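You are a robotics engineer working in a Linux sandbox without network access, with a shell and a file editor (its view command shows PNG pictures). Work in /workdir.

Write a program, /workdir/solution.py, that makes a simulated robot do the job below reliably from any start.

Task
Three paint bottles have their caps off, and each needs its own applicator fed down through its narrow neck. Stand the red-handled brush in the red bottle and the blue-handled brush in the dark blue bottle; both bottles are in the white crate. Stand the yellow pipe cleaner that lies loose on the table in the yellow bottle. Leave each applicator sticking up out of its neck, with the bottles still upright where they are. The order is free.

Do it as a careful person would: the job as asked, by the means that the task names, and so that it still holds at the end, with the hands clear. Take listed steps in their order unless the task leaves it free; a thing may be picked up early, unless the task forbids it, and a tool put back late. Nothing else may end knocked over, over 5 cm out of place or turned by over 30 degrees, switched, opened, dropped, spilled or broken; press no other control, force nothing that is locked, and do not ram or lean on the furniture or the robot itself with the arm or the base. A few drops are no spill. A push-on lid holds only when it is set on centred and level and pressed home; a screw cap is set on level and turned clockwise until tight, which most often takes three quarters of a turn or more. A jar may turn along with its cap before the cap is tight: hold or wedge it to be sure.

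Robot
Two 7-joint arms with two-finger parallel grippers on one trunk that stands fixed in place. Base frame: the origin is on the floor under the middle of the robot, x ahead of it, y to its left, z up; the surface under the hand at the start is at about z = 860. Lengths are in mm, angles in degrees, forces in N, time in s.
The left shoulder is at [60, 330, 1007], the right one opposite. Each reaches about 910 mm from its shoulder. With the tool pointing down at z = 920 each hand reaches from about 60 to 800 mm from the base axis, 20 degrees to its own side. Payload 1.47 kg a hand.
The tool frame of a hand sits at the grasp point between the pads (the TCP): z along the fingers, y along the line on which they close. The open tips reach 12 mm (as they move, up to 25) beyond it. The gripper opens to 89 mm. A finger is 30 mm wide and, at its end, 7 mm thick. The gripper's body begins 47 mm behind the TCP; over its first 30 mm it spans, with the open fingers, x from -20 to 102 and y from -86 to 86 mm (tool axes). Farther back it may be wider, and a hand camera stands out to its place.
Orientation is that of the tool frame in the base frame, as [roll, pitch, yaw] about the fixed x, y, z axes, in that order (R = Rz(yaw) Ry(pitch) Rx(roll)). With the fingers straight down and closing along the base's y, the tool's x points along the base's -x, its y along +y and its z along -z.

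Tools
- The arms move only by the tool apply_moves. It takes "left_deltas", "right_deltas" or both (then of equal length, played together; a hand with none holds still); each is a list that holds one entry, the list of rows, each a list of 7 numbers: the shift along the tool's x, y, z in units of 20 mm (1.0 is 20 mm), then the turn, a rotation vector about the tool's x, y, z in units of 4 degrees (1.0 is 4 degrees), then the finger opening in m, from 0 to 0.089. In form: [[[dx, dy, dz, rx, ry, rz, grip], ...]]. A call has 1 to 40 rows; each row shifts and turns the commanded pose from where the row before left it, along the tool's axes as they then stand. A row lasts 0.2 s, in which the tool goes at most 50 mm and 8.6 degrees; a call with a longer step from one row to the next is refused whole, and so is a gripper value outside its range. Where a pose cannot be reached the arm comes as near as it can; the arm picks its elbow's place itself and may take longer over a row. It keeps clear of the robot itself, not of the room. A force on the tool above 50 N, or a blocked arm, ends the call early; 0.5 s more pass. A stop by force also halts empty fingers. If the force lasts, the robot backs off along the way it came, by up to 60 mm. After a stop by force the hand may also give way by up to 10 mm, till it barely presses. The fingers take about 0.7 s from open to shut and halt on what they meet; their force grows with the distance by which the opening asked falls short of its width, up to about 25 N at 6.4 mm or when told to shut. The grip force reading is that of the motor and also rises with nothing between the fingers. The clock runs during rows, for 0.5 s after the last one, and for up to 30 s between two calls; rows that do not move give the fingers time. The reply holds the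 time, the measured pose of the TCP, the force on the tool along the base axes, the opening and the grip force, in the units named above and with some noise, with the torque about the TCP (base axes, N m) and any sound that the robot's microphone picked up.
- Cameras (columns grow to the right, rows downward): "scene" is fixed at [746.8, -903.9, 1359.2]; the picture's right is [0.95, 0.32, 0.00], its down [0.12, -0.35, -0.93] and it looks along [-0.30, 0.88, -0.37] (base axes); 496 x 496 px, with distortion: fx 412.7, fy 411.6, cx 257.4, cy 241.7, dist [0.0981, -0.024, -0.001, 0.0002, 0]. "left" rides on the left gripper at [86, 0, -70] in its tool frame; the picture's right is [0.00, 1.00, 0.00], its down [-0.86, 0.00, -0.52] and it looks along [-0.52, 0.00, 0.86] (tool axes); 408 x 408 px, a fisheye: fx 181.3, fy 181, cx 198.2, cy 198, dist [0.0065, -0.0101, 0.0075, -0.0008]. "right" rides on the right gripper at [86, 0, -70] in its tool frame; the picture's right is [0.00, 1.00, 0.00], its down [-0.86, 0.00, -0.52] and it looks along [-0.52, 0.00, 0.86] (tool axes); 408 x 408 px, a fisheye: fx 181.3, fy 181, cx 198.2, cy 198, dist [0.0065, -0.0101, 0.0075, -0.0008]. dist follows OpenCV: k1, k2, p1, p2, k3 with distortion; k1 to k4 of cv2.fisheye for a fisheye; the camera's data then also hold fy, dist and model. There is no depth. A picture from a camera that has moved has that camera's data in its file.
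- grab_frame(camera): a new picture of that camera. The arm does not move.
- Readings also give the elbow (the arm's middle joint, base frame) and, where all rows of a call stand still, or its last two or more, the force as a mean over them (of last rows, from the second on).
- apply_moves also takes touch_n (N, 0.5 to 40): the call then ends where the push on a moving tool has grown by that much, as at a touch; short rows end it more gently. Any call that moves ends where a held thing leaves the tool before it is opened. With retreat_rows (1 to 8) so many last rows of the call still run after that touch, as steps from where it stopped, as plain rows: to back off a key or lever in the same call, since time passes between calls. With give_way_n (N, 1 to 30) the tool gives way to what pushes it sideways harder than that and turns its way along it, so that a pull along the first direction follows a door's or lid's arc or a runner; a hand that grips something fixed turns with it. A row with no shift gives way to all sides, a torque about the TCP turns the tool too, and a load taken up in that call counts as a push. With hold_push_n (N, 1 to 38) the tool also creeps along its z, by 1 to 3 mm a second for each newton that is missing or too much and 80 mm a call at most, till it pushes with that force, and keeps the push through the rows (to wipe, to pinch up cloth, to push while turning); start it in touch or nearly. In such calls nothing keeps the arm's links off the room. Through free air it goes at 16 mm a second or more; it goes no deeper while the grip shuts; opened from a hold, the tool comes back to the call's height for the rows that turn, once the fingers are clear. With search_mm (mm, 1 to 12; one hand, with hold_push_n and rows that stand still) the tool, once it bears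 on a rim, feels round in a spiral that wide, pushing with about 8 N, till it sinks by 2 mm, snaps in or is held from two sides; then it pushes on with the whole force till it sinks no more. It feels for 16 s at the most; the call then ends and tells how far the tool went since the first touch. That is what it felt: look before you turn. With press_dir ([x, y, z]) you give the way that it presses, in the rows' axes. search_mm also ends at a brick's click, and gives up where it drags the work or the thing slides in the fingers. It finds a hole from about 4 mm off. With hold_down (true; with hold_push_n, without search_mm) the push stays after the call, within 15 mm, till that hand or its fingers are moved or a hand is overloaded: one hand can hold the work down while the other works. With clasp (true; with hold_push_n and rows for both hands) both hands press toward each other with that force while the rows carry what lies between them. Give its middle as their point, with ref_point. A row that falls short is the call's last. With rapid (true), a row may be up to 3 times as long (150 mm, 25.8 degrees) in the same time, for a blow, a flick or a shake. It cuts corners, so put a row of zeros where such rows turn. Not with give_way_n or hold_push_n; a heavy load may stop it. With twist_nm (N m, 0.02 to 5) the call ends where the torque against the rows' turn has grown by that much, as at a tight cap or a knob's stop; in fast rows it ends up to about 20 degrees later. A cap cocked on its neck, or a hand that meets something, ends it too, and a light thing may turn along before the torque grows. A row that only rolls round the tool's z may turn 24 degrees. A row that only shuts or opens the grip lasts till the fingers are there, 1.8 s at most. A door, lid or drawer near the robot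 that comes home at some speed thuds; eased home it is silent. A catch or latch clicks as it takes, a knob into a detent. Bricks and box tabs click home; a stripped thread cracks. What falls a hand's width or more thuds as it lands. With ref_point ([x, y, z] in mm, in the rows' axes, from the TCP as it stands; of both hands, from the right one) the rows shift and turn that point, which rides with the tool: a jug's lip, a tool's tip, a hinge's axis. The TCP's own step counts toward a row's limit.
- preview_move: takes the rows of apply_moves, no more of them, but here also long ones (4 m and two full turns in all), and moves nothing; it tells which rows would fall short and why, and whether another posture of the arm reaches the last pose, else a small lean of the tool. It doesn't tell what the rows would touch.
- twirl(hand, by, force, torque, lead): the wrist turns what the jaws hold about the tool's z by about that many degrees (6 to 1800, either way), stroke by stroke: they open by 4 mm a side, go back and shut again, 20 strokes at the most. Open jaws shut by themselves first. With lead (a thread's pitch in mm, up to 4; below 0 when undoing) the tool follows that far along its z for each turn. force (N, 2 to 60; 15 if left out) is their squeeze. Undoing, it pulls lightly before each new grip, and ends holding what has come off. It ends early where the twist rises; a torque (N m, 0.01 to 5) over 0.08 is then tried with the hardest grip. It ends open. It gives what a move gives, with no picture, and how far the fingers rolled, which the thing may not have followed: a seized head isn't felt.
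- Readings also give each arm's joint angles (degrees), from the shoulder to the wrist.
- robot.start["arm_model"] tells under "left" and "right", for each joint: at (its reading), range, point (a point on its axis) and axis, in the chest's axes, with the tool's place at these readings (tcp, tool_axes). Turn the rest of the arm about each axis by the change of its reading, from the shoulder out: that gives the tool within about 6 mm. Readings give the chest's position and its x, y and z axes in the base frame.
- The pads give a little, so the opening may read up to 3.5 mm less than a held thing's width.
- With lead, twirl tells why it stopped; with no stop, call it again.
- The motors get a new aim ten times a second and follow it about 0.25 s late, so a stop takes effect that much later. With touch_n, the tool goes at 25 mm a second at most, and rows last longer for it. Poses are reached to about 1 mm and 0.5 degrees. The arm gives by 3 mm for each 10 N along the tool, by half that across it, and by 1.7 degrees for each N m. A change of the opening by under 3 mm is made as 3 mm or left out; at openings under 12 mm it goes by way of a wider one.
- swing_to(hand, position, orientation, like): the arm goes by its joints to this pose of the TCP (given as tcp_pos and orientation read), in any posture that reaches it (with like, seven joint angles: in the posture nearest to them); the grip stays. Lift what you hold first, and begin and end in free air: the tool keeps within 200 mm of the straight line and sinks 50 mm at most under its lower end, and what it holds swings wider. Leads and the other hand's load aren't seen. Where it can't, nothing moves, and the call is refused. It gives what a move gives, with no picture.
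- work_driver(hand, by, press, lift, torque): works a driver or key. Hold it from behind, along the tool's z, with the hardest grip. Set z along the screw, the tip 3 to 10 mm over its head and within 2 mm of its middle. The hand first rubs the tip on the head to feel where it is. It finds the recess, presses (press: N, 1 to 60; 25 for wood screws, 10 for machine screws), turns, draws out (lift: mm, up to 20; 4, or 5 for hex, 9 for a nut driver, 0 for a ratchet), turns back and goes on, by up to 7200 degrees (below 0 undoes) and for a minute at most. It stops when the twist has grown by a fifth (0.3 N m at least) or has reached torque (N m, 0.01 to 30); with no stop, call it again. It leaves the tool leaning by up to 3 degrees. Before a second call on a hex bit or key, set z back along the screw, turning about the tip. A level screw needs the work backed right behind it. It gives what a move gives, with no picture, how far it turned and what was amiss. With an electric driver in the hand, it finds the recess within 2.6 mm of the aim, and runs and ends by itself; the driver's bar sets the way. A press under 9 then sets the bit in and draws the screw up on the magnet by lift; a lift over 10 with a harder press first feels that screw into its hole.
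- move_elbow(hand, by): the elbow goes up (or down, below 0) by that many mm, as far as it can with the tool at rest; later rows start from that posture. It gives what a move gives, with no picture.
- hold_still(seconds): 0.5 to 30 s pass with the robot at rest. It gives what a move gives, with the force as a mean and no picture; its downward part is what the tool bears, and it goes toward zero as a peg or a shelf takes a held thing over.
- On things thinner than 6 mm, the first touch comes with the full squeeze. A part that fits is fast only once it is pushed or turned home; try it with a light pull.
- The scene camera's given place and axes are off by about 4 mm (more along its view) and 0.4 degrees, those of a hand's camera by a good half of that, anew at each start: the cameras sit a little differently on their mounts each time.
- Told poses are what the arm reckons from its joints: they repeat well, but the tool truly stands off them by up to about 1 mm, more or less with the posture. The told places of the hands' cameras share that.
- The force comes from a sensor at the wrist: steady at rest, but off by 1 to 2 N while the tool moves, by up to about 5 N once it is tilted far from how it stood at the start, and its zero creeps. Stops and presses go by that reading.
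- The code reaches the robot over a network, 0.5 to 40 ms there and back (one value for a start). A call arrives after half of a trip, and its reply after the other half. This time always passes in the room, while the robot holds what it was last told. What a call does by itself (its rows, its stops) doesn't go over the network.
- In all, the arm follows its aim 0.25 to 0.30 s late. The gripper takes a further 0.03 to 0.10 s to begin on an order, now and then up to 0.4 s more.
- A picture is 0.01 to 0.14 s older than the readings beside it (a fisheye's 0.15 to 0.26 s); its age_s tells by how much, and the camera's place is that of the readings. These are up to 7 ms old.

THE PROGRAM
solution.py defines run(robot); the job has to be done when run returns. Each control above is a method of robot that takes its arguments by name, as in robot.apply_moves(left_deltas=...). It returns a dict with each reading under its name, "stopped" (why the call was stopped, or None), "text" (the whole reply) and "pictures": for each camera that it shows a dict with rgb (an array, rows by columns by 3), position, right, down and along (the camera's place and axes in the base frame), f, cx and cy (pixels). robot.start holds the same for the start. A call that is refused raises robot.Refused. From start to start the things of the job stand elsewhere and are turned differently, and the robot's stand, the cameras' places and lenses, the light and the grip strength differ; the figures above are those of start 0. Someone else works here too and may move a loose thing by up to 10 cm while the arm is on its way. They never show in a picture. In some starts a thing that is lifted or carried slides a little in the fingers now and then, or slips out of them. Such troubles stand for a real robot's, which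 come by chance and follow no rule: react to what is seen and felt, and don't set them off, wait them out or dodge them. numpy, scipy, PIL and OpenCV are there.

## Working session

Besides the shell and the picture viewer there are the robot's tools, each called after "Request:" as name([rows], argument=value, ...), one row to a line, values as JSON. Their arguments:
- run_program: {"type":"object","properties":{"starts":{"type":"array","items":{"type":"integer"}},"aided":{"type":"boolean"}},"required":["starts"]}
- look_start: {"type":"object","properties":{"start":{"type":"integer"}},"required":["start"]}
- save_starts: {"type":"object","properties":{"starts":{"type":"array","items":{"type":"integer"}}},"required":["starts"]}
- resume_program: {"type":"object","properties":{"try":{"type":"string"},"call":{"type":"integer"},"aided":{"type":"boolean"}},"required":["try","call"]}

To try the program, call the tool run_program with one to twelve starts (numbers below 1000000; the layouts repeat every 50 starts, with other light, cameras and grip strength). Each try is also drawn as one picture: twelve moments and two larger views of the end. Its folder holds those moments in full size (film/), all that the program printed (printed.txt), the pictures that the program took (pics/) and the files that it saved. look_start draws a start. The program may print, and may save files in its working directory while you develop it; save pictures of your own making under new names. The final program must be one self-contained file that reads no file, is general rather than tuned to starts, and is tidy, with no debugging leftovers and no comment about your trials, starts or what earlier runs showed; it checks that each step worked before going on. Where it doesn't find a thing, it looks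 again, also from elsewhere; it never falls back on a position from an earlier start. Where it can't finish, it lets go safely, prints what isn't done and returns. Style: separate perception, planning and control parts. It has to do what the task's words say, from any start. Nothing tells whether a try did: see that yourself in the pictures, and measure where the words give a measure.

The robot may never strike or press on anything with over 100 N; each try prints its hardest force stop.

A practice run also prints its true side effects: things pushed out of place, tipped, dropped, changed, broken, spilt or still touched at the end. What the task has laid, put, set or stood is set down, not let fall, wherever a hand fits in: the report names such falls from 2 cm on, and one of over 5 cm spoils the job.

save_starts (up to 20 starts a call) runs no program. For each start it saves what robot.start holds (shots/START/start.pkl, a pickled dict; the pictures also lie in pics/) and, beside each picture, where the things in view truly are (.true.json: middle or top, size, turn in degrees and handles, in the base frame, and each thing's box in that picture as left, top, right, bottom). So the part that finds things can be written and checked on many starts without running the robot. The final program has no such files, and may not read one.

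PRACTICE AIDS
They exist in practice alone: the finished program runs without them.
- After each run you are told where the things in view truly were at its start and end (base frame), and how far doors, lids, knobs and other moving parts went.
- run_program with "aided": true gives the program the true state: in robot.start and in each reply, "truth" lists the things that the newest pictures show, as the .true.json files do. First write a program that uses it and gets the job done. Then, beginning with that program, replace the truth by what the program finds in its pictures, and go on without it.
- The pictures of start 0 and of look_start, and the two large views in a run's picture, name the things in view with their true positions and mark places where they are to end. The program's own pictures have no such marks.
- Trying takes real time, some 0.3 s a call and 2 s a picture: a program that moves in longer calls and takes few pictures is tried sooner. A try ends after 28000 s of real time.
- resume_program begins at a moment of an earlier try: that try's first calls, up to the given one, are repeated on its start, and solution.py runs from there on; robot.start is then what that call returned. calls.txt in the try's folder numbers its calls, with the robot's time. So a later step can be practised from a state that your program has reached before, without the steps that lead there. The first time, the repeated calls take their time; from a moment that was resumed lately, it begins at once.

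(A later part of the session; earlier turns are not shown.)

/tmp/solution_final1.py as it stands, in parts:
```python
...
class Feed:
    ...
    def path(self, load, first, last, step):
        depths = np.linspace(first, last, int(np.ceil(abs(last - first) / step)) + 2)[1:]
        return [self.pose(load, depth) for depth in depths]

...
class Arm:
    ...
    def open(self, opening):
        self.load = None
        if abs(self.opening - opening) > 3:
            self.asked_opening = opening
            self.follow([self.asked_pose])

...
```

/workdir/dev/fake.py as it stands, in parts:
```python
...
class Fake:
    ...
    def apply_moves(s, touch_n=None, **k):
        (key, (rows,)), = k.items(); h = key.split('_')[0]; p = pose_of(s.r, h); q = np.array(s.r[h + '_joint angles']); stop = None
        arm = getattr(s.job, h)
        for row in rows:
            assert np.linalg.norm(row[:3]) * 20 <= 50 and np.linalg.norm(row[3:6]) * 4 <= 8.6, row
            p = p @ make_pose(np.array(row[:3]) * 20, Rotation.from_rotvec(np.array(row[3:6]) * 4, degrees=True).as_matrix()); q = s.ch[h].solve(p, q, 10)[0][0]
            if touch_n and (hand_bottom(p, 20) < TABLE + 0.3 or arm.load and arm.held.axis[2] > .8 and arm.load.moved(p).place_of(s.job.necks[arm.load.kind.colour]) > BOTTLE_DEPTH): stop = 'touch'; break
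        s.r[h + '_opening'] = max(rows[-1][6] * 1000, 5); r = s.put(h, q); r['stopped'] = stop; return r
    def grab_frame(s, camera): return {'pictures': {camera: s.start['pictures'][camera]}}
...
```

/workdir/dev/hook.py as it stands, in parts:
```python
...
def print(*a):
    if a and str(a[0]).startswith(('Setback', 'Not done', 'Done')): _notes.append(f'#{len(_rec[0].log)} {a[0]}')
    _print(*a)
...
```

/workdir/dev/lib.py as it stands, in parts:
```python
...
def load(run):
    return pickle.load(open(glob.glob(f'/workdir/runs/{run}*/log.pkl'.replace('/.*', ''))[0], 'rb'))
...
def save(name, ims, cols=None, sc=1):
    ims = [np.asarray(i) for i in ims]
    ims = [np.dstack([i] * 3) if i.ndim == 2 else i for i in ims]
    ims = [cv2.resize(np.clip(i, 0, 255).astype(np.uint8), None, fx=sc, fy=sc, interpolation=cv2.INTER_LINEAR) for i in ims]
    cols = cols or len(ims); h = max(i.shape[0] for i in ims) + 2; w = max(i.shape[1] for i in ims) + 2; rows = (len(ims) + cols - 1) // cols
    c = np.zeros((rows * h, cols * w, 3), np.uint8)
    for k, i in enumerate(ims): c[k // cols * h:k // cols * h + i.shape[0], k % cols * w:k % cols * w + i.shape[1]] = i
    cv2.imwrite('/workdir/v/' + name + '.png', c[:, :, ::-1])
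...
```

View /tmp/z45.png

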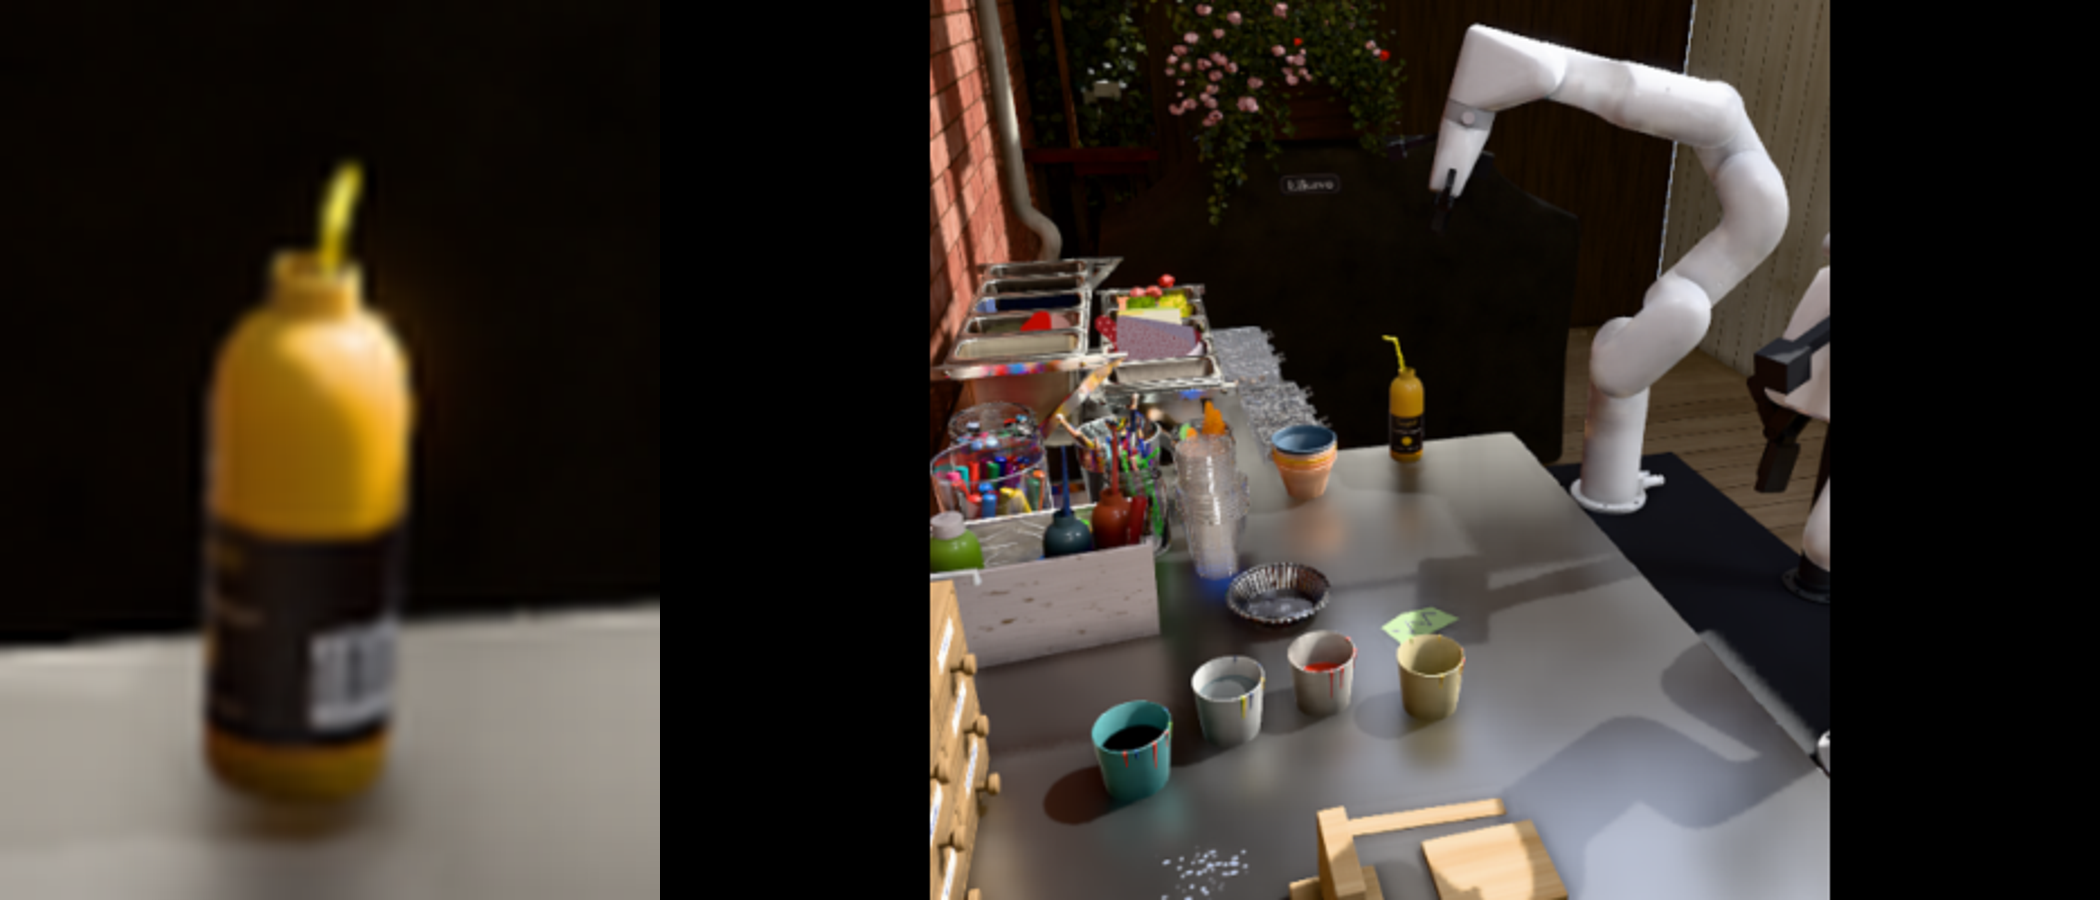

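```bash
cd /workdir; cat > dev/sink.py <<'EOF'
import sys,os; sys.path.insert(0,'/workdir/dev')
from lib import *
for d in [d for a in sys.argv[1:] for d in sorted(glob.glob(f'/workdir/runs/{a}*'))]:
    if not os.path.exists(d+'/log.pkl'): continue
    start,log=pickle.load(open(d+'/log.pkl','rb')); r=start; out=[]; b0=None
    for n,e in enumerate(log,1):
        if not isinstance(e[2],dict): continue
        if 'left_tcp_pos' in e[2]: r=e[2]
        ts=e[2].get('truth',[])
        pc=[t for t in ts if t['name']=='pipe cleaner' and t['centre'][0]<700]
        py=[t for t in ts if t['name']=='paint yellow']
        if py and b0 is None: b0=np.array(py[0]['top'])
        if pc and py and 'feed' in e[3] and ('lower' in e[3] or 'enter' in e[3] or e[3][-2]=='feed' or e[3][-3]=='feed') and np.linalg.norm(np.array(pc[0]['centre'][:2])-py[0]['top'][:2])<30:
            out.append(f"{pc[0]['centre'][2]:.0f}({r['left_opening']:.0f},{r['left_ft_force'][2]:.1f}{',STOP' if e[2].get('stopped') else ''})")
            last=np.array(py[0]['top'])
    print(os.path.basename(d), ' '.join(out[-7:]), (last-b0) if out else '')
EOF
python3 dev/sink.py 012 013 014 016 017 018
```

```text
012_start0 1111(3,-3.6) 1060(3,-3.6) 1060(3,-3.6) 961(3,-3.5) 983(55,-3.6) 989(55,-4.0) 989(55,-4.0) [0. 0. 0.]
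012_start1 1112(3,-0.2) 1060(3,-0.1) 1060(3,-0.1) 958(3,-0.2) 981(55,-0.1) 988(55,-0.3) 988(55,-0.3) [0. 0. 0.]
012_start3 1114(3,0.9) 1063(3,1.2) 1063(3,1.2) 960(3,1.3) 984(55,1.3) 989(55,0.7) 989(55,0.7) [0. 0. 0.]
012_start4 1113(2,-1.8) 1061(2,-1.7) 1061(2,-1.7) 964(2,-1.4) 982(54,-1.6) 987(54,-1.7) 987(54,-1.7) [0. 0. 0.]
012_start5 1108(3,-1.3) 1058(3,-1.5) 1058(3,-1.5) 960(3,-1.4) 982(55,-1.3) 987(55,-1.3) 987(55,-1.3) [0. 0. 0.]
012_start6 1112(3,-0.1) 1061(3,-0.1) 1061(3,-0.1) 959(3,-0.1) 975(54,-0.1) 954(54,-0.4) 954(54,-0.4) [-1.  0.  0.]
013_start10 1107(2,0.7) 1057(2,0.7) 1057(2,0.7) 982(2,0.5) 991(54,0.4) 991(54,0.2) 991(54,0.2) [0. 0. 0.]
013_start11 1112(3,1.1) 1063(3,0.9) 1063(3,0.9) 987(3,1.1) 991(54,0.9) 991(54,0.9) 991(54,0.9) [0. 0. 0.]
013_start12 1116(3,-0.2) 1065(3,-0.4) 1065(3,-0.4) 979(3,-0.4) 991(54,0.0) 993(54,-0.5) 993(54,-0.5) [0. 0. 0.]
013_start13 1113(3,0.2) 1064(3,0.5) 1064(3,0.5) 984(3,0.7) 993(54,0.6) 994(54,0.1) 994(54,0.1) [0. 0. 0.]
013_start14 1113(3,0.2) 1063(3,0.2) 1063(3,0.2) 982(3,0.4) 989(54,0.1) 990(54,0.3) 990(54,0.3) [0. 0. 0.]
013_start15 1113(3,0.9) 1062(3,0.6) 1062(3,0.6) 984(3,0.8) 991(55,0.7) 991(55,0.9) 991(55,0.9) [0. 0. 0.]
013_start16 1116(4,-0.7) 1067(4,-0.6) 1067(4,-0.6) 982(4,-0.7) 992(55,-0.8) 994(55,-0.6) 994(55,-0.6) [0. 0. 0.]
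013_start17 1117(3,0.0) 1066(3,-0.2) 1066(3,-0.2) 977(3,-0.2) 991(55,-0.3) 992(55,-0.3) 992(55,-0.3) [0. 0. 0.]
013_start18 1115(3,0.2) 1064(3,-0.1) 1064(3,-0.1) 981(3,0.2) 991(55,0.2) 993(55,-0.3) 993(55,-0.3) [0. 0. 0.]
013_start7 1115(3,-0.1) 1065(3,0.0) 1065(3,0.0) 979(3,0.2) 991(55,0.1) 993(55,0.1) 993(55,0.1) [0. 0. 0.]
013_start8 1116(2,0.2) 1067(2,0.4) 1067(2,0.4) 983(2,0.4) 993(55,0.6) 994(55,-0.1) 994(55,-0.1) [0. 0. 0.]
013_start9 1117(3,0.1) 1068(3,0.1) 1068(3,0.1) 985(3,0.2) 990(55,0.2) 991(55,-0.3) 991(55,-0.3) [0. 0. 0.]
014_start10  
014_start16  
014_start19  
014_start20  
014_start21  
014_start22  
014_start23  
014_start24  
014_start25  
014_start26  
014_start27  
014_start36  
016_start19 1114(3,-0.2) 1064(3,0.1) 1064(3,0.1) 979(3,-0.1) 990(55,-0.1) 992(55,0.0) 992(55,0.0) [0. 0. 0.]
016_start20 1118(3,0.7) 1069(3,0.2) 1069(3,0.2) 983(3,0.5) 992(54,0.5) 993(54,0.6) 993(54,0.6) [ 1. -1.  0.]
016_start21 1118(3,0.3) 1067(3,0.5) 1067(3,0.5) 983(3,0.6) 990(54,0.5) 991(54,0.2) 991(54,0.2) [0. 0. 0.]
016_start22 1118(2,0.7) 1067(2,0.8) 1067(2,0.8) 981(2,0.6) 990(55,0.7) 991(55,0.3) 991(55,0.3) [0. 0. 0.]
016_start23 1113(3,-0.1) 1063(3,0.2) 1063(3,0.2) 982(3,0.2) 991(54,0.2) 992(54,0.1) 992(54,0.1) [0. 0. 0.]
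016_start24 1113(2,0.0) 1064(2,0.1) 1064(2,0.1) 986(2,-0.1) 991(54,-0.1) 991(54,0.1) 991(54,0.1) [0. 0. 0.]
016_start25 1111(3,-0.9) 1063(3,-1.0) 1063(3,-1.0) 982(3,-0.8) 990(55,-0.9) 990(55,-0.7) 990(55,-0.7) [0. 0. 0.]
016_start26  
016_start27 1118(3,0.3) 1068(3,0.2) 1068(3,0.2) 981(3,0.1) 989(54,0.2) 990(54,-0.1) 990(54,-0.1) [0. 0. 0.]
016_start28 1115(3,0.4) 1066(3,0.5) 1066(3,0.5) 982(3,0.2) 993(55,0.3) 993(55,0.2) 993(55,0.2) [0. 0. 0.]
016_start29 1117(3,0.2) 1067(3,0.0) 1067(3,0.0) 982(2,-0.2) 991(56,0.1) 992(56,-0.2) 992(56,-0.2) [0. 0. 0.]
016_start36 1114(3,0.3) 1063(3,0.3) 1063(3,0.3) 979(3,0.2) 989(54,0.2) 990(54,0.0) 990(54,0.0) [0. 0. 0.]
017_start26 1113(4,0.0) 1062(4,-0.2) 1062(4,-0.2) 982(4,0.1) 992(54,0.1) 993(54,0.0) 993(54,0.0) [0. 0. 0.]
017_start30 1117(2,0.2) 1067(2,0.3) 1067(2,0.3) 983(2,0.2) 992(55,0.1) 993(55,-0.3) 993(55,-0.3) [0. 0. 0.]
017_start31 1111(3,0.3) 1060(3,0.3) 1060(3,0.3) 982(3,0.4) 992(55,0.3) 992(55,0.2) 992(55,0.2) [0. 0. 0.]
017_start32 1118(3,-1.0) 1066(3,-0.7) 1066(3,-0.7) 983(3,-0.6) 992(55,-0.7) 993(55,-1.3) 993(55,-1.3) [0. 0. 0.]
017_start33 1110(2,2.4) 1060(2,2.0) 1060(2,2.0) 980(2,2.4) 990(55,2.3) 991(55,2.3) 991(55,2.3) [0. 0. 0.]
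017_start34 1111(2,1.7) 1060(2,1.6) 1060(2,1.6) 979(2,1.5) 992(55,1.5) 993(55,1.3) 993(55,1.3) [0. 0. 0.]
017_start35 1114(4,1.0) 1063(4,1.0) 1063(4,1.0) 979(4,0.9) 988(54,0.8) 989(54,0.5) 989(54,0.5) [0. 0. 0.]
017_start37 1119(3,-0.2) 1070(3,0.1) 1070(3,0.1) 986(3,-0.2) 991(55,-0.1) 992(55,-0.5) 992(55,-0.5) [0. 0. 0.]
017_start38 1111(4,-0.2) 1062(4,-0.1) 1062(4,-0.1) 980(4,-0.4) 987(55,-0.3) 988(55,-0.4) 988(55,-0.4) [0. 0. 0.]
017_start39 1112(3,0.1) 1061(3,0.0) 1061(3,0.0) 982(3,0.1) 992(54,0.1) 993(54,0.0) 993(54,0.0) [0. 0. 0.]
018_start50 1116(2,0.2) 1066(2,-0.1) 1066(2,-0.1) 978(2,0.1) 992(55,0.2) 993(55,0.0) 993(55,0.0) [0. 0. 0.]
018_start52 1116(3,-2.3) 1065(3,-2.2) 1065(3,-2.2) 980(3,-2.3) 990(54,-2.2) 991(54,-2.1) 991(54,-2.1) [0. 0. 0.]
018_start53 1070(3,-0.2) 1070(3,-0.2) 985(3,0.0) 992(55,0.0) 992(55,-0.7) 992(55,-0.7) 992(55,-0.2) [0. 0. 0.]
018_start56 1116(2,-0.2) 1067(2,-0.2) 1067(2,-0.2) 984(2,-0.4) 990(54,-0.4) 991(54,-0.6) 991(54,-0.6) [0. 0. 0.]
018_start57 1118(3,-1.2) 1069(3,-1.4) 1069(3,-1.4) 981(3,-1.3) 991(55,-1.4) 991(55,-0.8) 991(55,-0.8) [0. 0. 0.]
018_start60 1109(4,-1.6) 1058(4,-1.9) 1058(4,-1.9) 983(3,-1.6) 991(54,-1.7) 992(54,-2.2) 992(54,-2.2) [0. 0. 0.]
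018_start66 1116(4,0.5) 1066(4,0.8) 1066(4,0.8) 979(4,0.7) 992(55,0.5) 994(55,0.4) 994(55,0.4) [0. 0. 0.]
018_start86 1114(3,-0.1) 1065(3,0.1) 1065(3,0.1) 982(3,0.1) 992(55,-0.1) 994(55,0.0) 994(55,0.0) [0. 0. 0.]
```

```bash
cd /workdir; ./build.sh; sed -n 370,450p src/c_planning.py; sed -n 1,125p src/d_control.py
```

```text
def plan_offer(giver, taker):
    """Plans to hold the load at the station in a way that suits both arms."""
    candidates = []
    for bias in (0, 15, -15, 30, -30):
        pose = station_pose(giver.load, SPREAD / 2 + bias)
        found = giver.posture(pose)
        takes = plan_take(taker.beside(giver.chain.body_balls(found[1])), giver.load.moved(pose), pose) if found else ()
        candidates += [(take.cost + 0.3 * abs(bias), pose, (), None) for take in islice(takes, 1)]
    return giver.plans(candidates)


# -------------------------------------------------------------- feeding

@dataclass(frozen=True)
class Feed:
    """The way into a neck: the fingers point toward `direction`, the stick leans back by `lean`."""
    neck: np.ndarray
    direction: float
    lean: float

    def pose(self, load, depth):
        """The tool pose with the tip `depth` down the neck; the lean fades so that it misses the wall."""
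        lean = min(np.radians(self.lean), np.arctan2(10.0, max(depth, 1.0)))
        axis = np.cos(lean) * UP - np.sin(lean) * heading(self.direction)
        return holding_pose(load, self.neck - depth * axis, axis, heading(self.direction))

    def path(self, load, first, last, step):
        depths = np.linspace(first, last, int(np.ceil(abs(last - first) / step)) + 2)[1:]
        return [self.pose(load, depth) for depth in depths]

    def way_in(self, load, step):
        return [self.pose(load, -HOVER)] + self.path(load, -HOVER, min(deepest_feed(load), BOTTLE_DEPTH), step)

    def waiting_pose(self, load):
        return shifted(self.pose(load, -HOVER), -SIDESTEP * heading(self.direction))


def deepest_feed(load):
    """How deep the tip can go with the fingers still clear of the rim."""
    corners = np.array([[x, 0, FINGER_REACH] for x in (-15, 15)])
    return ((corners - load.tip) @ load.axis).min() - 2.5


def plan_watch(watcher, feeder, feed):
    """Plans to see the load go into the neck, out of the way of the feeder, which waits over it."""
    load = feeder.load
    poses = [feed.waiting_pose(load)] + feed.way_in(load, 60)
    postures = feeder.chain.track(feeder.joints, poses + [backed_off(poses[-1], 90)])
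    bodies = map(feeder.chain.body_balls, [feeder.joints] if postures is None else postures)
    watcher = watcher.beside(load.moved(poses[0]).balls(), load.moved(poses[1]).balls(), *bodies)
    return plan_side_view(watcher, poses[1], feed.neck, feed.neck + 160 * UP)


def plan_feed(feeder, watcher, neck):
    """Plans that end with the load waiting over this neck, where it can be watched; the label is the feed."""
    load, candidates = feeder.load, []
    for swerve, lean in product((0, 15, -15, 35, -35, 60, -60), (0, 6, 12, 18)):
        feed = Feed(neck, azimuth(neck - feeder.chain.shoulder) + swerve, lean)
        candidates.append((0.4 * abs(swerve) + 0.7 * lean, feed.waiting_pose(load), feed.way_in(load, 25), feed))
    return (plan for plan in feeder.plans(candidates, margin=6.0)
            if any(plan_watch(watcher, replace(feeder, joints=plan.joints), plan.label)))


# ============================================================== control

class Arm:
    """Moves one arm.  Both arms share the latest readings."""

    def __init__(self, robot, side, readings):
        self.robot, self.side, self.readings = robot, side, readings
        self.chain = Chain(robot.start, side)
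        self.asked_pose, self.asked_opening = self.pose, self.opening
        self.gripped_at = None  # the opening as the fingers shut on the load
        self.mount_error = None  # of the camera, in the tool frame
        self.load = None  # the stick in the fingers, in the tool frame

    @property
    def pose(self):
        angles = self.readings[self.side + "_orientation"]
        return make_pose(self.readings[self.side + "_tcp_pos"],
                         Rotation.from_euler("xyz", angles, degrees=True).as_matrix())

    @property
    def joints(self):
        return np.array(self.readings[self.side + "_joint angles"])

    @property
    def opening(self):
        return self.readings[self.side + "_opening"]

    @property
    def held(self):
        """The load in the base frame."""
        return self.load.moved(self.pose)

    def grips_something(self):
        return 0.7 < self.opening < 14

    def check_load(self):
        if self.load and not self.grips_something():
            name, self.load = self.load.kind.name, None
            raise Setback(f"the {name} slipped out of the {self.side} hand")

    def rows(self, poses):
        rows, last = [], self.asked_pose
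        for pose in poses:
            step = np.linalg.inv(last) @ pose
            spin = Rotation.from_matrix(step[:3, :3]).as_rotvec(degrees=True)
            rows.append([*map(float, step[:3, 3] / 20), *map(float, spin / 4), self.asked_opening / 1000])
            last = pose
        return rows

    def note(self, reply, pose):
        """Takes in the reply to a move toward `pose`."""
        self.readings.update(reply)
        distance, angle = gap(self.pose, pose)
        self.asked_pose = self.pose if reply["stopped"] or distance > 4 or angle > 1.5 else pose
        self.check_load()

    def follow(self, poses, **options):
        """Goes through closely spaced poses; tells why it stopped early, or None."""
        for first in range(0, len(poses), 40):
            part = poses[first:first + 40]
            try:
                self.note(self.robot.apply_moves(**{self.side + "_deltas": [self.rows(part)]}, **options), part[-1])
            except self.robot.Refused as refusal:
                raise Setback(f"the {self.side} arm would not move: {refusal}") from None
            if self.readings["stopped"]:
                break
        return self.readings["stopped"]

    def expect(self, pose):
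        distance, angle = gap(self.pose, pose)
        if distance > 8 or angle > 4:
            raise Setback(f"the {self.side} hand ended {distance:.0f} mm and {angle:.0f} degrees off its aim"
                          f" (stopped: {self.readings['stopped']})")

    def line(self, pose, step=30.0):
        """Goes straight to `pose` through free air."""
        self.follow(between(self.asked_pose, pose, step, 6.0))
        self.expect(pose)

    def feel(self, poses, force=2.5):
        """Follows the poses; tells whether a touch ended the move."""
        return self.follow(poses, touch_n=force) is not None

    def swing(self, joints, pose=None, halvings=4):
        """Goes by the joints, in halves if the swing is wide or refused; tells whether it got there."""
        pose = self.chain.forward(joints)[0][0] if pose is None else pose
        if not self.chain.swings_wide(self.joints, joints):
            try:
                self.note(self.robot.swing_to(hand=self.side, position=pose[:3, 3].tolist(),
                                              orientation=roll_pitch_yaw(pose), like=joints.tolist()), pose)
                self.expect(pose)
                return True
            except self.robot.Refused:
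                if np.abs(joints - self.joints).max() < 25:
                    return False
        return (halvings > 0 and self.swing((self.joints + joints) / 2, None, halvings - 1)
                and self.swing(joints, pose, halvings - 1))

    def open(self, opening):
        self.load = None
        if abs(self.opening - opening) > 3:
            self.asked_opening = opening
            self.follow([self.asked_pose])

    def grip(self, stick):
        """Shuts the fingers on a stick; tells whether they caught it."""
        self.asked_opening = 0.0
        if self.follow([self.asked_pose]):
            self.follow([self.asked_pose])
        if self.grips_something():
            self.load, self.gripped_at = stick.moved(np.linalg.inv(self.pose)), self.opening
        return self.load is not None

    def look(self):
        picture = self.robot.grab_frame(camera=self.side)["pictures"][self.side]
        if self.mount_error is None:
            self.mount_error = find_mount_error(View(picture, self.pose, self.opening, np.zeros(3)))
        return View(picture, self.pose, self.opening, self.mount_error)
```

Request:
run_program(starts=[45], aided=true)

```text
start 45: the program ran to its end; ended at 287 s after 167 calls; force stops 0; side effects: none; picture: runs/020_start45/film.png
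truly, at the start (base frame, mm): art brush middle [315.0, -143.0, 865.0], turned -174.0 degrees; paint red top [800.0, 37.0, 871.0], turned 180.0 degrees; art brush middle [365.0, -58.0, 865.0], turned 4.0 degrees; paint blue top [848.0, 74.0, 871.0], turned 180.0 degrees; pipe cleaner middle [226.0, -222.0, 855.0], turned 90.0 degrees; paint yellow top [362.0, -225.0, 864.0], turned 115.0 degrees; paint bottle middle [362.0, -225.0, 933.0], turned 115.0 degrees; paint bowl middle [543.0, -203.0, 918.0], turned 180.0 degrees; paint bowl middle [543.0, -203.0, 910.0], turned 180.0 degrees; paint bowl middle [543.0, -203.0, 903.0], turned 180.0 degrees; paint bowl middle [543.0, -203.0, 895.0], turned 180.0 degrees; paint bowl middle [543.0, -203.0, 888.0], turned 180.0 degrees; scribbled scrap middle [474.0, 159.0, 860.0], turned -152.0 degrees; left snap tab of the clear bead box middle [488.0, -363.0, 890.0], turned to -0.0 degrees (shut 0.0, open 60.0); mixing pot middle [500.0, 295.0, 890.0], turned 180.0 degrees; foil dish middle [624.0, 87.0, 872.0], turned 180.0 degrees
truly, at the end (base frame, mm): art brush middle [798.0, 37.0, 983.0], turned -10.0 degrees; paint red top [800.0, 37.0, 871.0], turned 180.0 degrees; art brush middle [847.0, 75.0, 983.0], turned 4.0 degrees; paint blue top [848.0, 74.0, 871.0], turned 180.0 degrees; pipe cleaner middle [367.0, -216.0, 994.0], turned -21.0 degrees; paint yellow top [362.0, -225.0, 864.0], turned 115.0 degrees; right snap tab of the clear bead box middle [492.0, -503.0, 890.0], turned to -0.0 degrees (shut 0.0, open 60.0); left snap tab of the clear bead box middle [488.0, -363.0, 890.0], turned to -0.0 degrees (shut 0.0, open 60.0); paint bottle middle [362.0, -225.0, 933.0], turned 115.0 degrees; clear bead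 box lid middle [545.0, -431.0, 892.0], turned to -0.0 degrees (shut 0.0, open 100.0); wooden plaque middle [510.0, 510.0, 864.0], turned 180.0 degrees; wooden bead middle [548.0, -497.0, 869.0], turned 180.0 degrees; clear bead box middle [544.0, -431.0, 875.0], turned -179.0 degrees; mixing pot middle [500.0, 295.0, 890.0], turned 180.0 degrees; wooden stirrer middle [550.0, 440.0, 861.0], turned 176.0 degrees; wooden bead middle [570.0, -443.0, 869.0], turned 180.0 degrees
truly, parts that move: left snap tab of the clear bead box turns from 0 (shut) to 60 (open) degrees: -0 at the start, -0 to -0 on the way, -0 at the end; right snap tab of the clear bead box turns from 0 (shut) to 60 (open) degrees: -0 at the start, -0 to -0 on the way, -0 at the end; craft glue pump slides from 0 (shut) to 13 (open) mm: -0 at the start, -0 to -0 on the way, -0 at the end; clear bead box lid turns from 0 (shut) to 100 (open) degrees: -0 at the start, -0 to -0 on the way, -0 at the end
                                                                                                                                                                                                                                                                                                                                                                                                                                                                                                                                                                                                                                                                                                                                                                                                                                                                                                                                                                                                                                                                                                                                                                                                                                                                                                                                                                                                                                                                   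                                                                                                                                                                                                                                                                                                                                                                                                                                                                                                                                                                                                                                                                                                                                                                                                                                                                                                                                                                                                                                                              
#167 Done: all three applicators stand in their bottles.
cpu 35.6
```

```bash
cd /workdir; cat > solution.py <<'EOF'
import numpy as np
def show(tag, r):
    print(tag, {k: r.get(k) for k in ('time','left_tcp_pos','left_orientation','left_ft_force','left_opening','stopped')})
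    print('   ', [(t['name'], t.get('centre', t.get('top')), t.get('tilt')) for t in r.get('truth', []) if t['name'] in ('pipe cleaner','paint yellow','paint bottle')])
def run(robot):
    show('start', robot.start)
    print(robot.start.get('text','')[:600])
    show('pic', robot.grab_frame(camera='right'))
    robot.grab_frame(camera='left'); robot.grab_frame(camera='scene')
    show('open', robot.apply_moves(left_deltas=[[[0,0,0,0,0,0,0.055]]]))
    show('pic', robot.grab_frame(camera='right'))
    for i in range(3):
        show('wait', robot.hold_still(seconds=1.0))
    show('pic', robot.grab_frame(camera='right'))
EOF
```

```text
(no output)
```

Request:
resume_program(try="019_start45", call=161, aided=true)

```text
start 45: the program ran to its end; ended at 273 s after 9 calls; force stops 0; side effects: none; picture: runs/021_start45/film.png
truly, at the start (base frame, mm): art brush middle [315.0, -143.0, 865.0], turned -174.0 degrees; paint red top [800.0, 37.0, 871.0], turned 180.0 degrees; art brush middle [365.0, -58.0, 865.0], turned 4.0 degrees; paint blue top [848.0, 74.0, 871.0], turned 180.0 degrees; pipe cleaner middle [226.0, -222.0, 855.0], turned 90.0 degrees; paint yellow top [362.0, -225.0, 864.0], turned 115.0 degrees; paint bottle middle [362.0, -225.0, 933.0], turned 115.0 degrees; paint bowl middle [543.0, -203.0, 918.0], turned 180.0 degrees; paint bowl middle [543.0, -203.0, 910.0], turned 180.0 degrees; paint bowl middle [543.0, -203.0, 903.0], turned 180.0 degrees; paint bowl middle [543.0, -203.0, 895.0], turned 180.0 degrees; paint bowl middle [543.0, -203.0, 888.0], turned 180.0 degrees; scribbled scrap middle [474.0, 159.0, 860.0], turned -152.0 degrees; left snap tab of the clear bead box middle [488.0, -363.0, 890.0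], turned to -0.0 degrees (shut 0.0, open 60.0); mixing pot middle [500.0, 295.0, 890.0], turned 180.0 degrees; foil dish middle [624.0, 87.0, 872.0], turned 180.0 degrees
truly, at the end (base frame, mm): art brush middle [799.0, 37.0, 983.0], turned -13.0 degrees; paint red top [800.0, 37.0, 871.0], turned 180.0 degrees; art brush middle [847.0, 75.0, 983.0], turned -6.0 degrees; paint blue top [848.0, 74.0, 871.0], turned 180.0 degrees; pipe cleaner middle [364.0, -239.0, 947.0], turned 164.0 degrees; paint yellow top [368.0, -229.0, 864.0], turned 116.0 degrees; paint bottle middle [368.0, -229.0, 933.0], turned 116.0 degrees; paint bowl middle [543.0, -203.0, 918.0], turned 180.0 degrees; paint bowl middle [543.0, -203.0, 910.0], turned 180.0 degrees; paint bowl middle [543.0, -203.0, 903.0], turned 180.0 degrees; paint bowl middle [543.0, -203.0, 895.0], turned 180.0 degrees; left snap tab of the clear bead box middle [488.0, -363.0, 890.0], turned to -0.0 degrees (shut 0.0, open 60.0); paint bowl middle [543.0, -203.0, 888.0], turned 180.0 degrees; clear bead box lid middle [545.0, -431.0, 892.0], turned to -0.0 degrees (shut 0.0, open 100.0); craft feather middle [666.0, -212.0, 929.0], turned 147.0 degrees; craft feather middle [667.0, -210.0, 931.0], turned 147.0 degrees
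truly, parts that move: left snap tab of the clear bead box turns from 0 (shut) to 60 (open) degrees: -0 at the start, -0 to -0 on the way, -0 at the end; right snap tab of the clear bead box turns from 0 (shut) to 60 (open) degrees: -0 at the start, -0 to -0 on the way, -0 at the end; craft glue pump slides from 0 (shut) to 13 (open) mm: -0 at the start, -0 to -0 on the way, -0 at the end; clear bead box lid turns from 0 (shut) to 100 (open) degrees: -0 at the start, -0 to -0 on the way, -0 at the end
nt angles: [58.3, 6.1, 3.3, 132.5, 0.6, -19.8, -0.7]
left_elbow: [101.1, 258.3, 1293.0]
right_tcp_pos: [298.8, -306.1, 1126.1]
right_orientation: [146.9, -72.1, 110.0]
right_ft_force: [0.8, 0.2, -0.3]
right_wrist_torque: [0.05, -0.02, 0.14]
right_opening: 88.5
right_grip_force: 0.1
right_joint angles: [-52.1, -36.3, -2.9, 146.2, 57.0, 119.2, -133.6]
right_elbow: [-23.1, -227.9, 1274.0]
le
pic {'time': None, 'left_tcp_pos': None, 'left_orientation': None, 'left_ft_force': None, 'left_opening': None, 'stopped': None}
    [('pipe cleaner', [368.0, -218.0, 982.0], 1), ('paint yellow', [368.0, -229.0, 864.0], None), ('paint bottle', [368.0, -228.0, 933.0], 1)]
open {'time': 268.0, 'left_tcp_pos': [356.5, -215.3, 1034.4], 'left_orientation': [179.8, -61.1, -61.3], 'left_ft_force': [-0.1, -1.0, 0.6], 'left_opening': 54.9, 'stopped': None}
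    [('pipe cleaner', [360.0, -230.0, 966.0], 8), ('paint yellow', [368.0, -229.0, 864.0], None), ('paint bottle', [368.0, -229.0, 933.0], 0)]
pic {'time': None, 'left_tcp_pos': None, 'left_orientation': None, 'left_ft_force': None, 'left_opening': None, 'stopped': None}
    [('pipe cleaner', [361.0, -230.0, 966.0], 7), ('paint yellow', [368.0, -229.0, 864.0], None), ('paint bottle', [368.0, -229.0, 933.0], 0)]
wait {'time': 269.5, 'left_tcp_pos': [356.4, -215.3, 1034.5], 'left_orientation': [179.8, -61.1, -61.3], 'left_ft_force': [-0.2, -1.0, 0.6], 'left_opening': 54.9, 'stopped': None}
    [('pipe cleaner', [366.0, -238.0, 947.0], 3), ('paint yellow', [368.0, -229.0, 864.0], None), ('paint bottle', [368.0, -229.0, 933.0], 0)]
wait {'time': 271.0, 'left_tcp_pos': [356.5, -215.3, 1034.5], 'left_orientation': [179.8, -61.1, -61.3], 'left_ft_force': [-0.1, -1.0, 0.5], 'left_opening': 54.9, 'stopped': None}
    [('pipe cleaner', [364.0, -239.0, 947.0], 4), ('paint yellow', [368.0, -229.0, 864.0], None), ('paint bottle', [368.0, -229.0, 933.0], 0)]
wait {'time': 272.5, 'left_tcp_pos': [356.4, -215.3, 1034.5], 'left_orientation': [179.8, -61.1, -61.3], 'left_ft_force': [-0.3, -0.9, 0.4], 'left_opening': 54.9, 'stopped': None}
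    [('pipe cleaner', [364.0, -239.0, 947.0], 4), ('paint yellow', [368.0, -229.0, 864.0], None), ('paint bottle', [368.0, -229.0, 933.0], 0)]
pic {'time': None, 'left_tcp_pos': None, 'left_orientation': None, 'left_ft_force': None, 'left_opening': None, 'stopped': None}
    [('pipe cleaner', [364.0, -239.0, 947.0], 4), ('paint yellow', [368.0, -229.0, 864.0], None), ('paint bottle', [368.0, -229.0, 933.0], 0)]
```

```bash
cd /workdir; head -c 1500 runs/021_start45/printed.txt; ls runs/021_start45/pics; python3 - <<'EOF'
from PIL import Image
import glob
fs=sorted(glob.glob('/workdir/runs/021_start45/pics/*.png'))
print(fs)
r=[f for f in fs if 'right' in f]; l=[f for f in fs if 'left' in f]
ims=[Image.open('/workdir/runs/019_start45/pics/187_right.png').crop((150,170,290,310))]+[Image.open(f).crop((150,170,290,310)) for f in r[-3:]]+[Image.open(l[-1]).crop((110,170,290,350))]
W=Image.new('RGB',(1800,1200))
for i,im in enumerate(ims): W.paste(im.convert('RGB').resize((600,600),Image.LANCZOS),((i%3)*600,(i//3)*600))
W.save('/tmp/z45.png')
EOF
```

```text
start {'time': 266.7, 'left_tcp_pos': [356.5, -215.3, 1034.7], 'left_orientation': [179.8, -61.2, -61.3], 'left_ft_force': [0.1, -1.2, 0.8], 'left_opening': 3.3, 'stopped': None}
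    [('pipe cleaner', [368.0, -218.0, 982.0], 1), ('paint yellow', [368.0, -229.0, 864.0], None), ('paint bottle', [368.0, -228.0, 933.0], 1)]
time: 266.7
left_tcp_pos: [356.5, -215.3, 1034.7]
left_orientation: [179.8, -61.2, -61.3]
left_ft_force: [0.1, -1.2, 0.8]
left_wrist_torque: [0.12, -0.01, 0.08]
left_opening: 3.3
left_grip_force: 21.4
left_joint angles: [58.3, 6.1, 3.3, 132.5, 0.6, -19.8, -0.7]
left_elbow: [101.1, 258.3, 1293.0]
right_tcp_pos: [298.8, -306.1, 1126.1]
right_orientation: [146.9, -72.1, 110.0]
right_ft_force: [0.8, 0.2, -0.3]
right_wrist_torque: [0.05, -0.02, 0.14]
right_opening: 88.5
right_grip_force: 0.1
right_joint angles: [-52.1, -36.3, -2.9, 146.2, 57.0, 119.2, -133.6]
right_elbow: [-23.1, -227.9, 1274.0]
le
pic {'time': None, 'left_tcp_pos': None, 'left_orientation': None, 'left_ft_force': None, 'left_opening': None, 'stopped': None}
    [('pipe cleaner', [368.0, -218.0, 982.0], 1), ('paint yellow', [368.0, -229.0, 864.0], None), ('paint bottle', [368.0, -228.0, 933.0], 1)]
open {'time': 268.0, 'left_tcp_pos': [356.5, -215.3, 1034.4], 'left_orientation': [179.8, -61.1, -61.3], 'left_ft_force': [-0.1, -1.0, 0.6], 'left_opening': 54.9, 'stopped': None}
    [('pipe cleaner', [360.0, -230.0, 966.0], 8), ('paint yellow', [368.0, -229.0, 864.0], None), ('paint bottle', [368.0, -2190_right.json
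190_right.png
191_left.json
191_left.png
192_scene.json
192_scene.png
194_right.json
194_right.png
198_right.json
198_right.png
['/workdir/runs/021_start45/pics/190_right.png', '/workdir/runs/021_start45/pics/191_left.png', '/workdir/runs/021_start45/pics/192_scene.png', '/workdir/runs/021_start45/pics/194_right.png', '/workdir/runs/021_start45/pics/198_right.png']
```

View /tmp/z45.png

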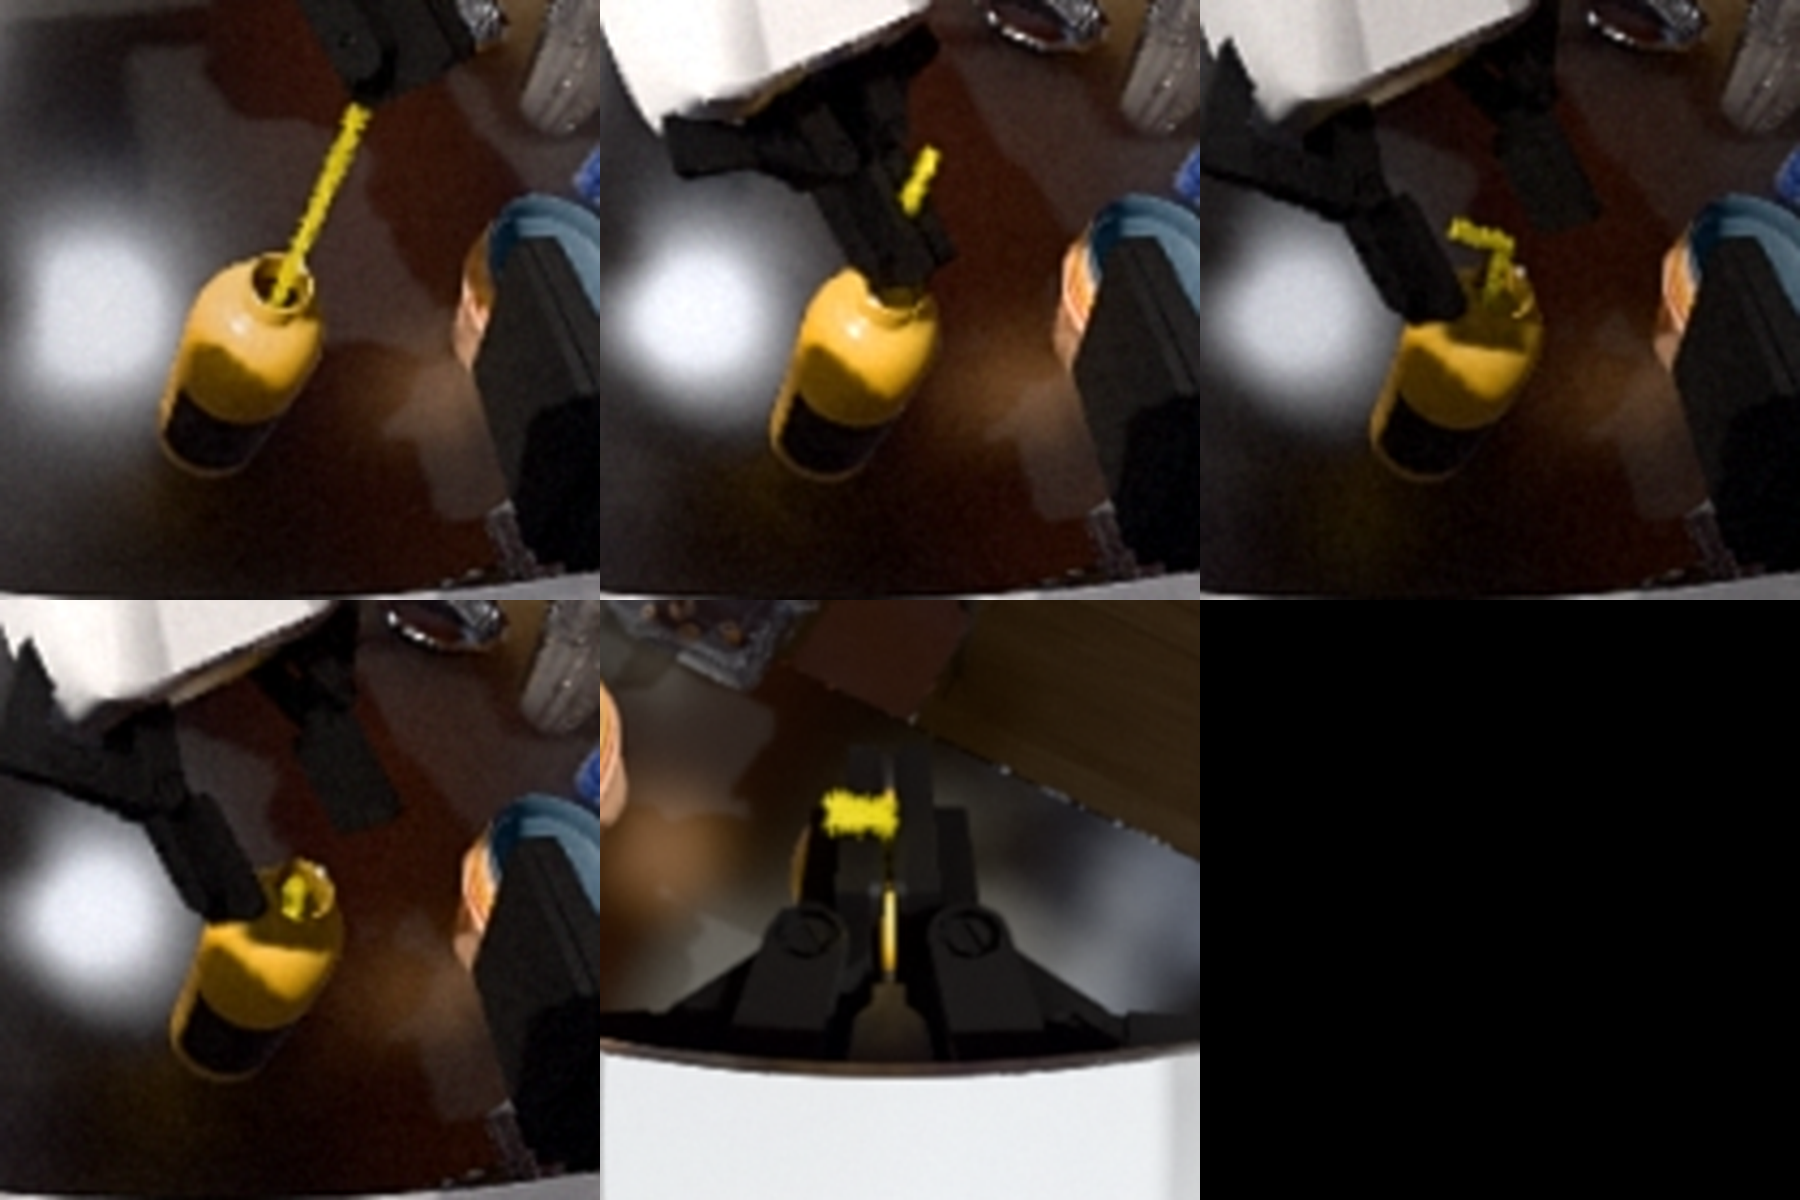

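```bash
cd /workdir; cat > solution.py <<'EOF'
import numpy as np
from scipy.spatial.transform import Rotation as Ro
def show(tag, r):
    print(tag, [r.get(k) for k in ('left_tcp_pos','left_orientation','left_ft_force','stopped')], [(t.get('centre', t.get('top')), t.get('tilt'), t.get('yaw')) for t in r.get('truth', []) if t['name'] in ('pipe cleaner','paint bottle')])
def run(robot):
    r = robot.start
    show('start', r)
    R0 = Ro.from_euler('xyz', r['left_orientation'], degrees=True)
    R1 = Ro.from_euler('xyz', [179.8, -61.2, -61.3], degrees=True)
    p0, p1 = np.array(r['left_tcp_pos']), np.array([356.5, -215.3, 1034.7])
    N = 12
    w = (R0.inv() * R1).as_rotvec(degrees=True) / N
    R = R0
    for i in range(N):
        d = R.inv().apply((p1 - p0) / N)
        row = [*map(float, d / 40), *map(float, w / 8), 0.0]
        show(i, robot.apply_moves(left_deltas=[[row, row]], touch_n=2.5))
        R = R * Ro.from_rotvec(w, degrees=True)
EOF
```

```text
(no output)
```

Request:
resume_program(try="019_start45", call=160, aided=true)

```text
start 45: the program ran to its end; ended at 273 s after 12 calls; force stops 0; side effects: paint yellow was pushed out of place; pipe cleaner is still touched; picture: runs/022_start45/film.png
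truly, at the start (base frame, mm): art brush middle [315.0, -143.0, 865.0], turned -174.0 degrees; paint red top [800.0, 37.0, 871.0], turned 180.0 degrees; art brush middle [365.0, -58.0, 865.0], turned 4.0 degrees; paint blue top [848.0, 74.0, 871.0], turned 180.0 degrees; pipe cleaner middle [226.0, -222.0, 855.0], turned 90.0 degrees; paint yellow top [362.0, -225.0, 864.0], turned 115.0 degrees; paint bottle middle [362.0, -225.0, 933.0], turned 115.0 degrees; paint bowl middle [543.0, -203.0, 918.0], turned 180.0 degrees; paint bowl middle [543.0, -203.0, 910.0], turned 180.0 degrees; paint bowl middle [543.0, -203.0, 903.0], turned 180.0 degrees; paint bowl middle [543.0, -203.0, 895.0], turned 180.0 degrees; paint bowl middle [543.0, -203.0, 888.0], turned 180.0 degrees; scribbled scrap middle [474.0, 159.0, 860.0], turned -152.0 degrees; left snap tab of the clear bead box middle [488.0, -363.0, 890.0], turned to -0.0 degrees (shut 0.0, open 60.0); mixing pot middle [500.0, 295.0, 890.0], turned 180.0 degrees; foil dish middle [624.0, 87.0, 872.0], turned 180.0 degrees
truly, at the end (base frame, mm): art brush middle [799.0, 37.0, 983.0], turned -13.0 degrees; paint red top [800.0, 37.0, 871.0], turned 180.0 degrees; art brush middle [847.0, 75.0, 983.0], turned -6.0 degrees; paint blue top [848.0, 74.0, 871.0], turned 180.0 degrees; pipe cleaner middle [401.0, -201.0, 980.0], turned -57.0 degrees; paint yellow top [415.0, -221.0, 868.0], turned -174.0 degrees; paint bottle middle [407.0, -214.0, 936.0], turned -174.0 degrees; paint bowl middle [543.0, -203.0, 918.0], turned 180.0 degrees; paint bowl middle [543.0, -203.0, 910.0], turned 180.0 degrees; paint bowl middle [543.0, -203.0, 903.0], turned 180.0 degrees; paint bowl middle [543.0, -203.0, 895.0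], turned 180.0 degrees; paint bowl middle [543.0, -203.0, 888.0], turned 180.0 degrees; left snap tab of the clear bead box middle [488.0, -363.0, 890.0], turned to -0.0 degrees (shut 0.0, open 60.0); craft feather middle [667.0, -210.0, 931.0], turned 147.0 degrees; craft feather middle [675.0, -209.0, 937.0], turned 151.0 degrees; clear bead box lid middle [545.0, -431.0, 892.0], turned to -0.0 degrees (shut 0.0, open 100.0)
truly, parts that move: left snap tab of the clear bead box turns from 0 (shut) to 60 (open) degrees: -0 at the start, -0 to -0 on the way, -0 at the end; right snap tab of the clear bead box turns from 0 (shut) to 60 (open) degrees: -0 at the start, -0 to -0 on the way, -0 at the end; craft glue pump slides from 0 (shut) to 13 (open) mm: -0 at the start, -0 to -0 on the way, -0 at the end; clear bead box lid turns from 0 (shut) to 100 (open) degrees: -0 at the start, -0 to -0 on the way, -0 at the end
start [[355.8, -216.8, 1121.0], [179.9, -61.2, -61.5], [-1.7, -1.7, 0.3], None] [([367.0, -220.0, 1069.0], 1, -38.0), ([362.0, -225.0, 933.0], 0, 115.0)]
0 [[361.4, -213.1, 1112.9], [178.8, -61.0, -60.1], [3.9, 1.9, 0.6], None] [([371.0, -217.0, 1060.0], 1, -39.0), ([361.0, -225.0, 933.0], 1, 115.0)]
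1 [[372.3, -206.5, 1105.6], [-178.6, -61.2, -60.9], [-14.4, -11.5, 2.0], 'stopped in row 2 (left hand): the arm was blocked; the commanded pose is now the measured one'] [([387.0, -210.0, 1053.0], 1, -50.0), ([368.0, -223.0, 935.0], 8, 145.0)]
2 [[364.0, -211.1, 1093.8], [-178.7, -60.7, -61.9], [-19.8, -15.3, -0.3], None] [([380.0, -215.0, 1041.0], 1, -54.0), ([362.0, -231.0, 936.0], 9, -160.0)]
3 [[375.1, -204.0, 1088.0], [-178.7, -60.7, -60.5], [-14.8, -10.0, 3.5], None] [([394.0, -208.0, 1035.0], 1, -63.0), ([379.0, -213.0, 934.0], 1, 158.0)]
4 [[367.7, -208.9, 1083.1], [179.2, -61.0, -59.1], [-10.3, -8.4, 1.2], None] [([381.0, -216.0, 1031.0], 1, -59.0), ([393.0, -218.0, 936.0], 15, -180.0)]
5 [[388.3, -196.5, 1075.5], [178.7, -61.0, -56.7], [0.4, -0.7, 0.0], None] [([402.0, -203.0, 1023.0], 1, -57.0), ([407.0, -215.0, 936.0], 8, -174.0)]
6 [[387.5, -196.3, 1068.3], [178.8, -60.9, -57.0], [-0.2, -1.3, 0.4], None] [([401.0, -203.0, 1016.0], 1, -57.0), ([407.0, -215.0, 936.0], 9, -174.0)]
7 [[387.5, -195.8, 1061.1], [178.9, -60.9, -57.0], [0.2, -1.2, 0.8], None] [([401.0, -202.0, 1009.0], 1, -57.0), ([407.0, -214.0, 936.0], 9, -174.0)]
8 [[388.0, -195.8, 1053.7], [178.8, -60.9, -56.9], [0.2, -1.2, 0.6], None] [([402.0, -202.0, 1001.0], 1, -57.0), ([407.0, -214.0, 936.0], 9, -174.0)]
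9 [[388.1, -196.0, 1046.2], [178.8, -60.9, -56.9], [0.3, -1.1, 0.6], None] [([402.0, -202.0, 994.0], 1, -57.0), ([407.0, -214.0, 936.0], 9, -174.0)]
10 [[388.6, -194.8, 1038.5], [178.9, -60.9, -56.9], [0.1, -1.0, 0.5], None] [([402.0, -201.0, 986.0], 1, -57.0), ([407.0, -214.0, 936.0], 9, -174.0)]
11 [[387.6, -195.1, 1032.6], [178.8, -61.0, -56.8], [0.3, -1.5, 0.5], None] [([401.0, -201.0, 980.0], 1, -57.0), ([407.0, -214.0, 936.0], 9, -174.0)]
```

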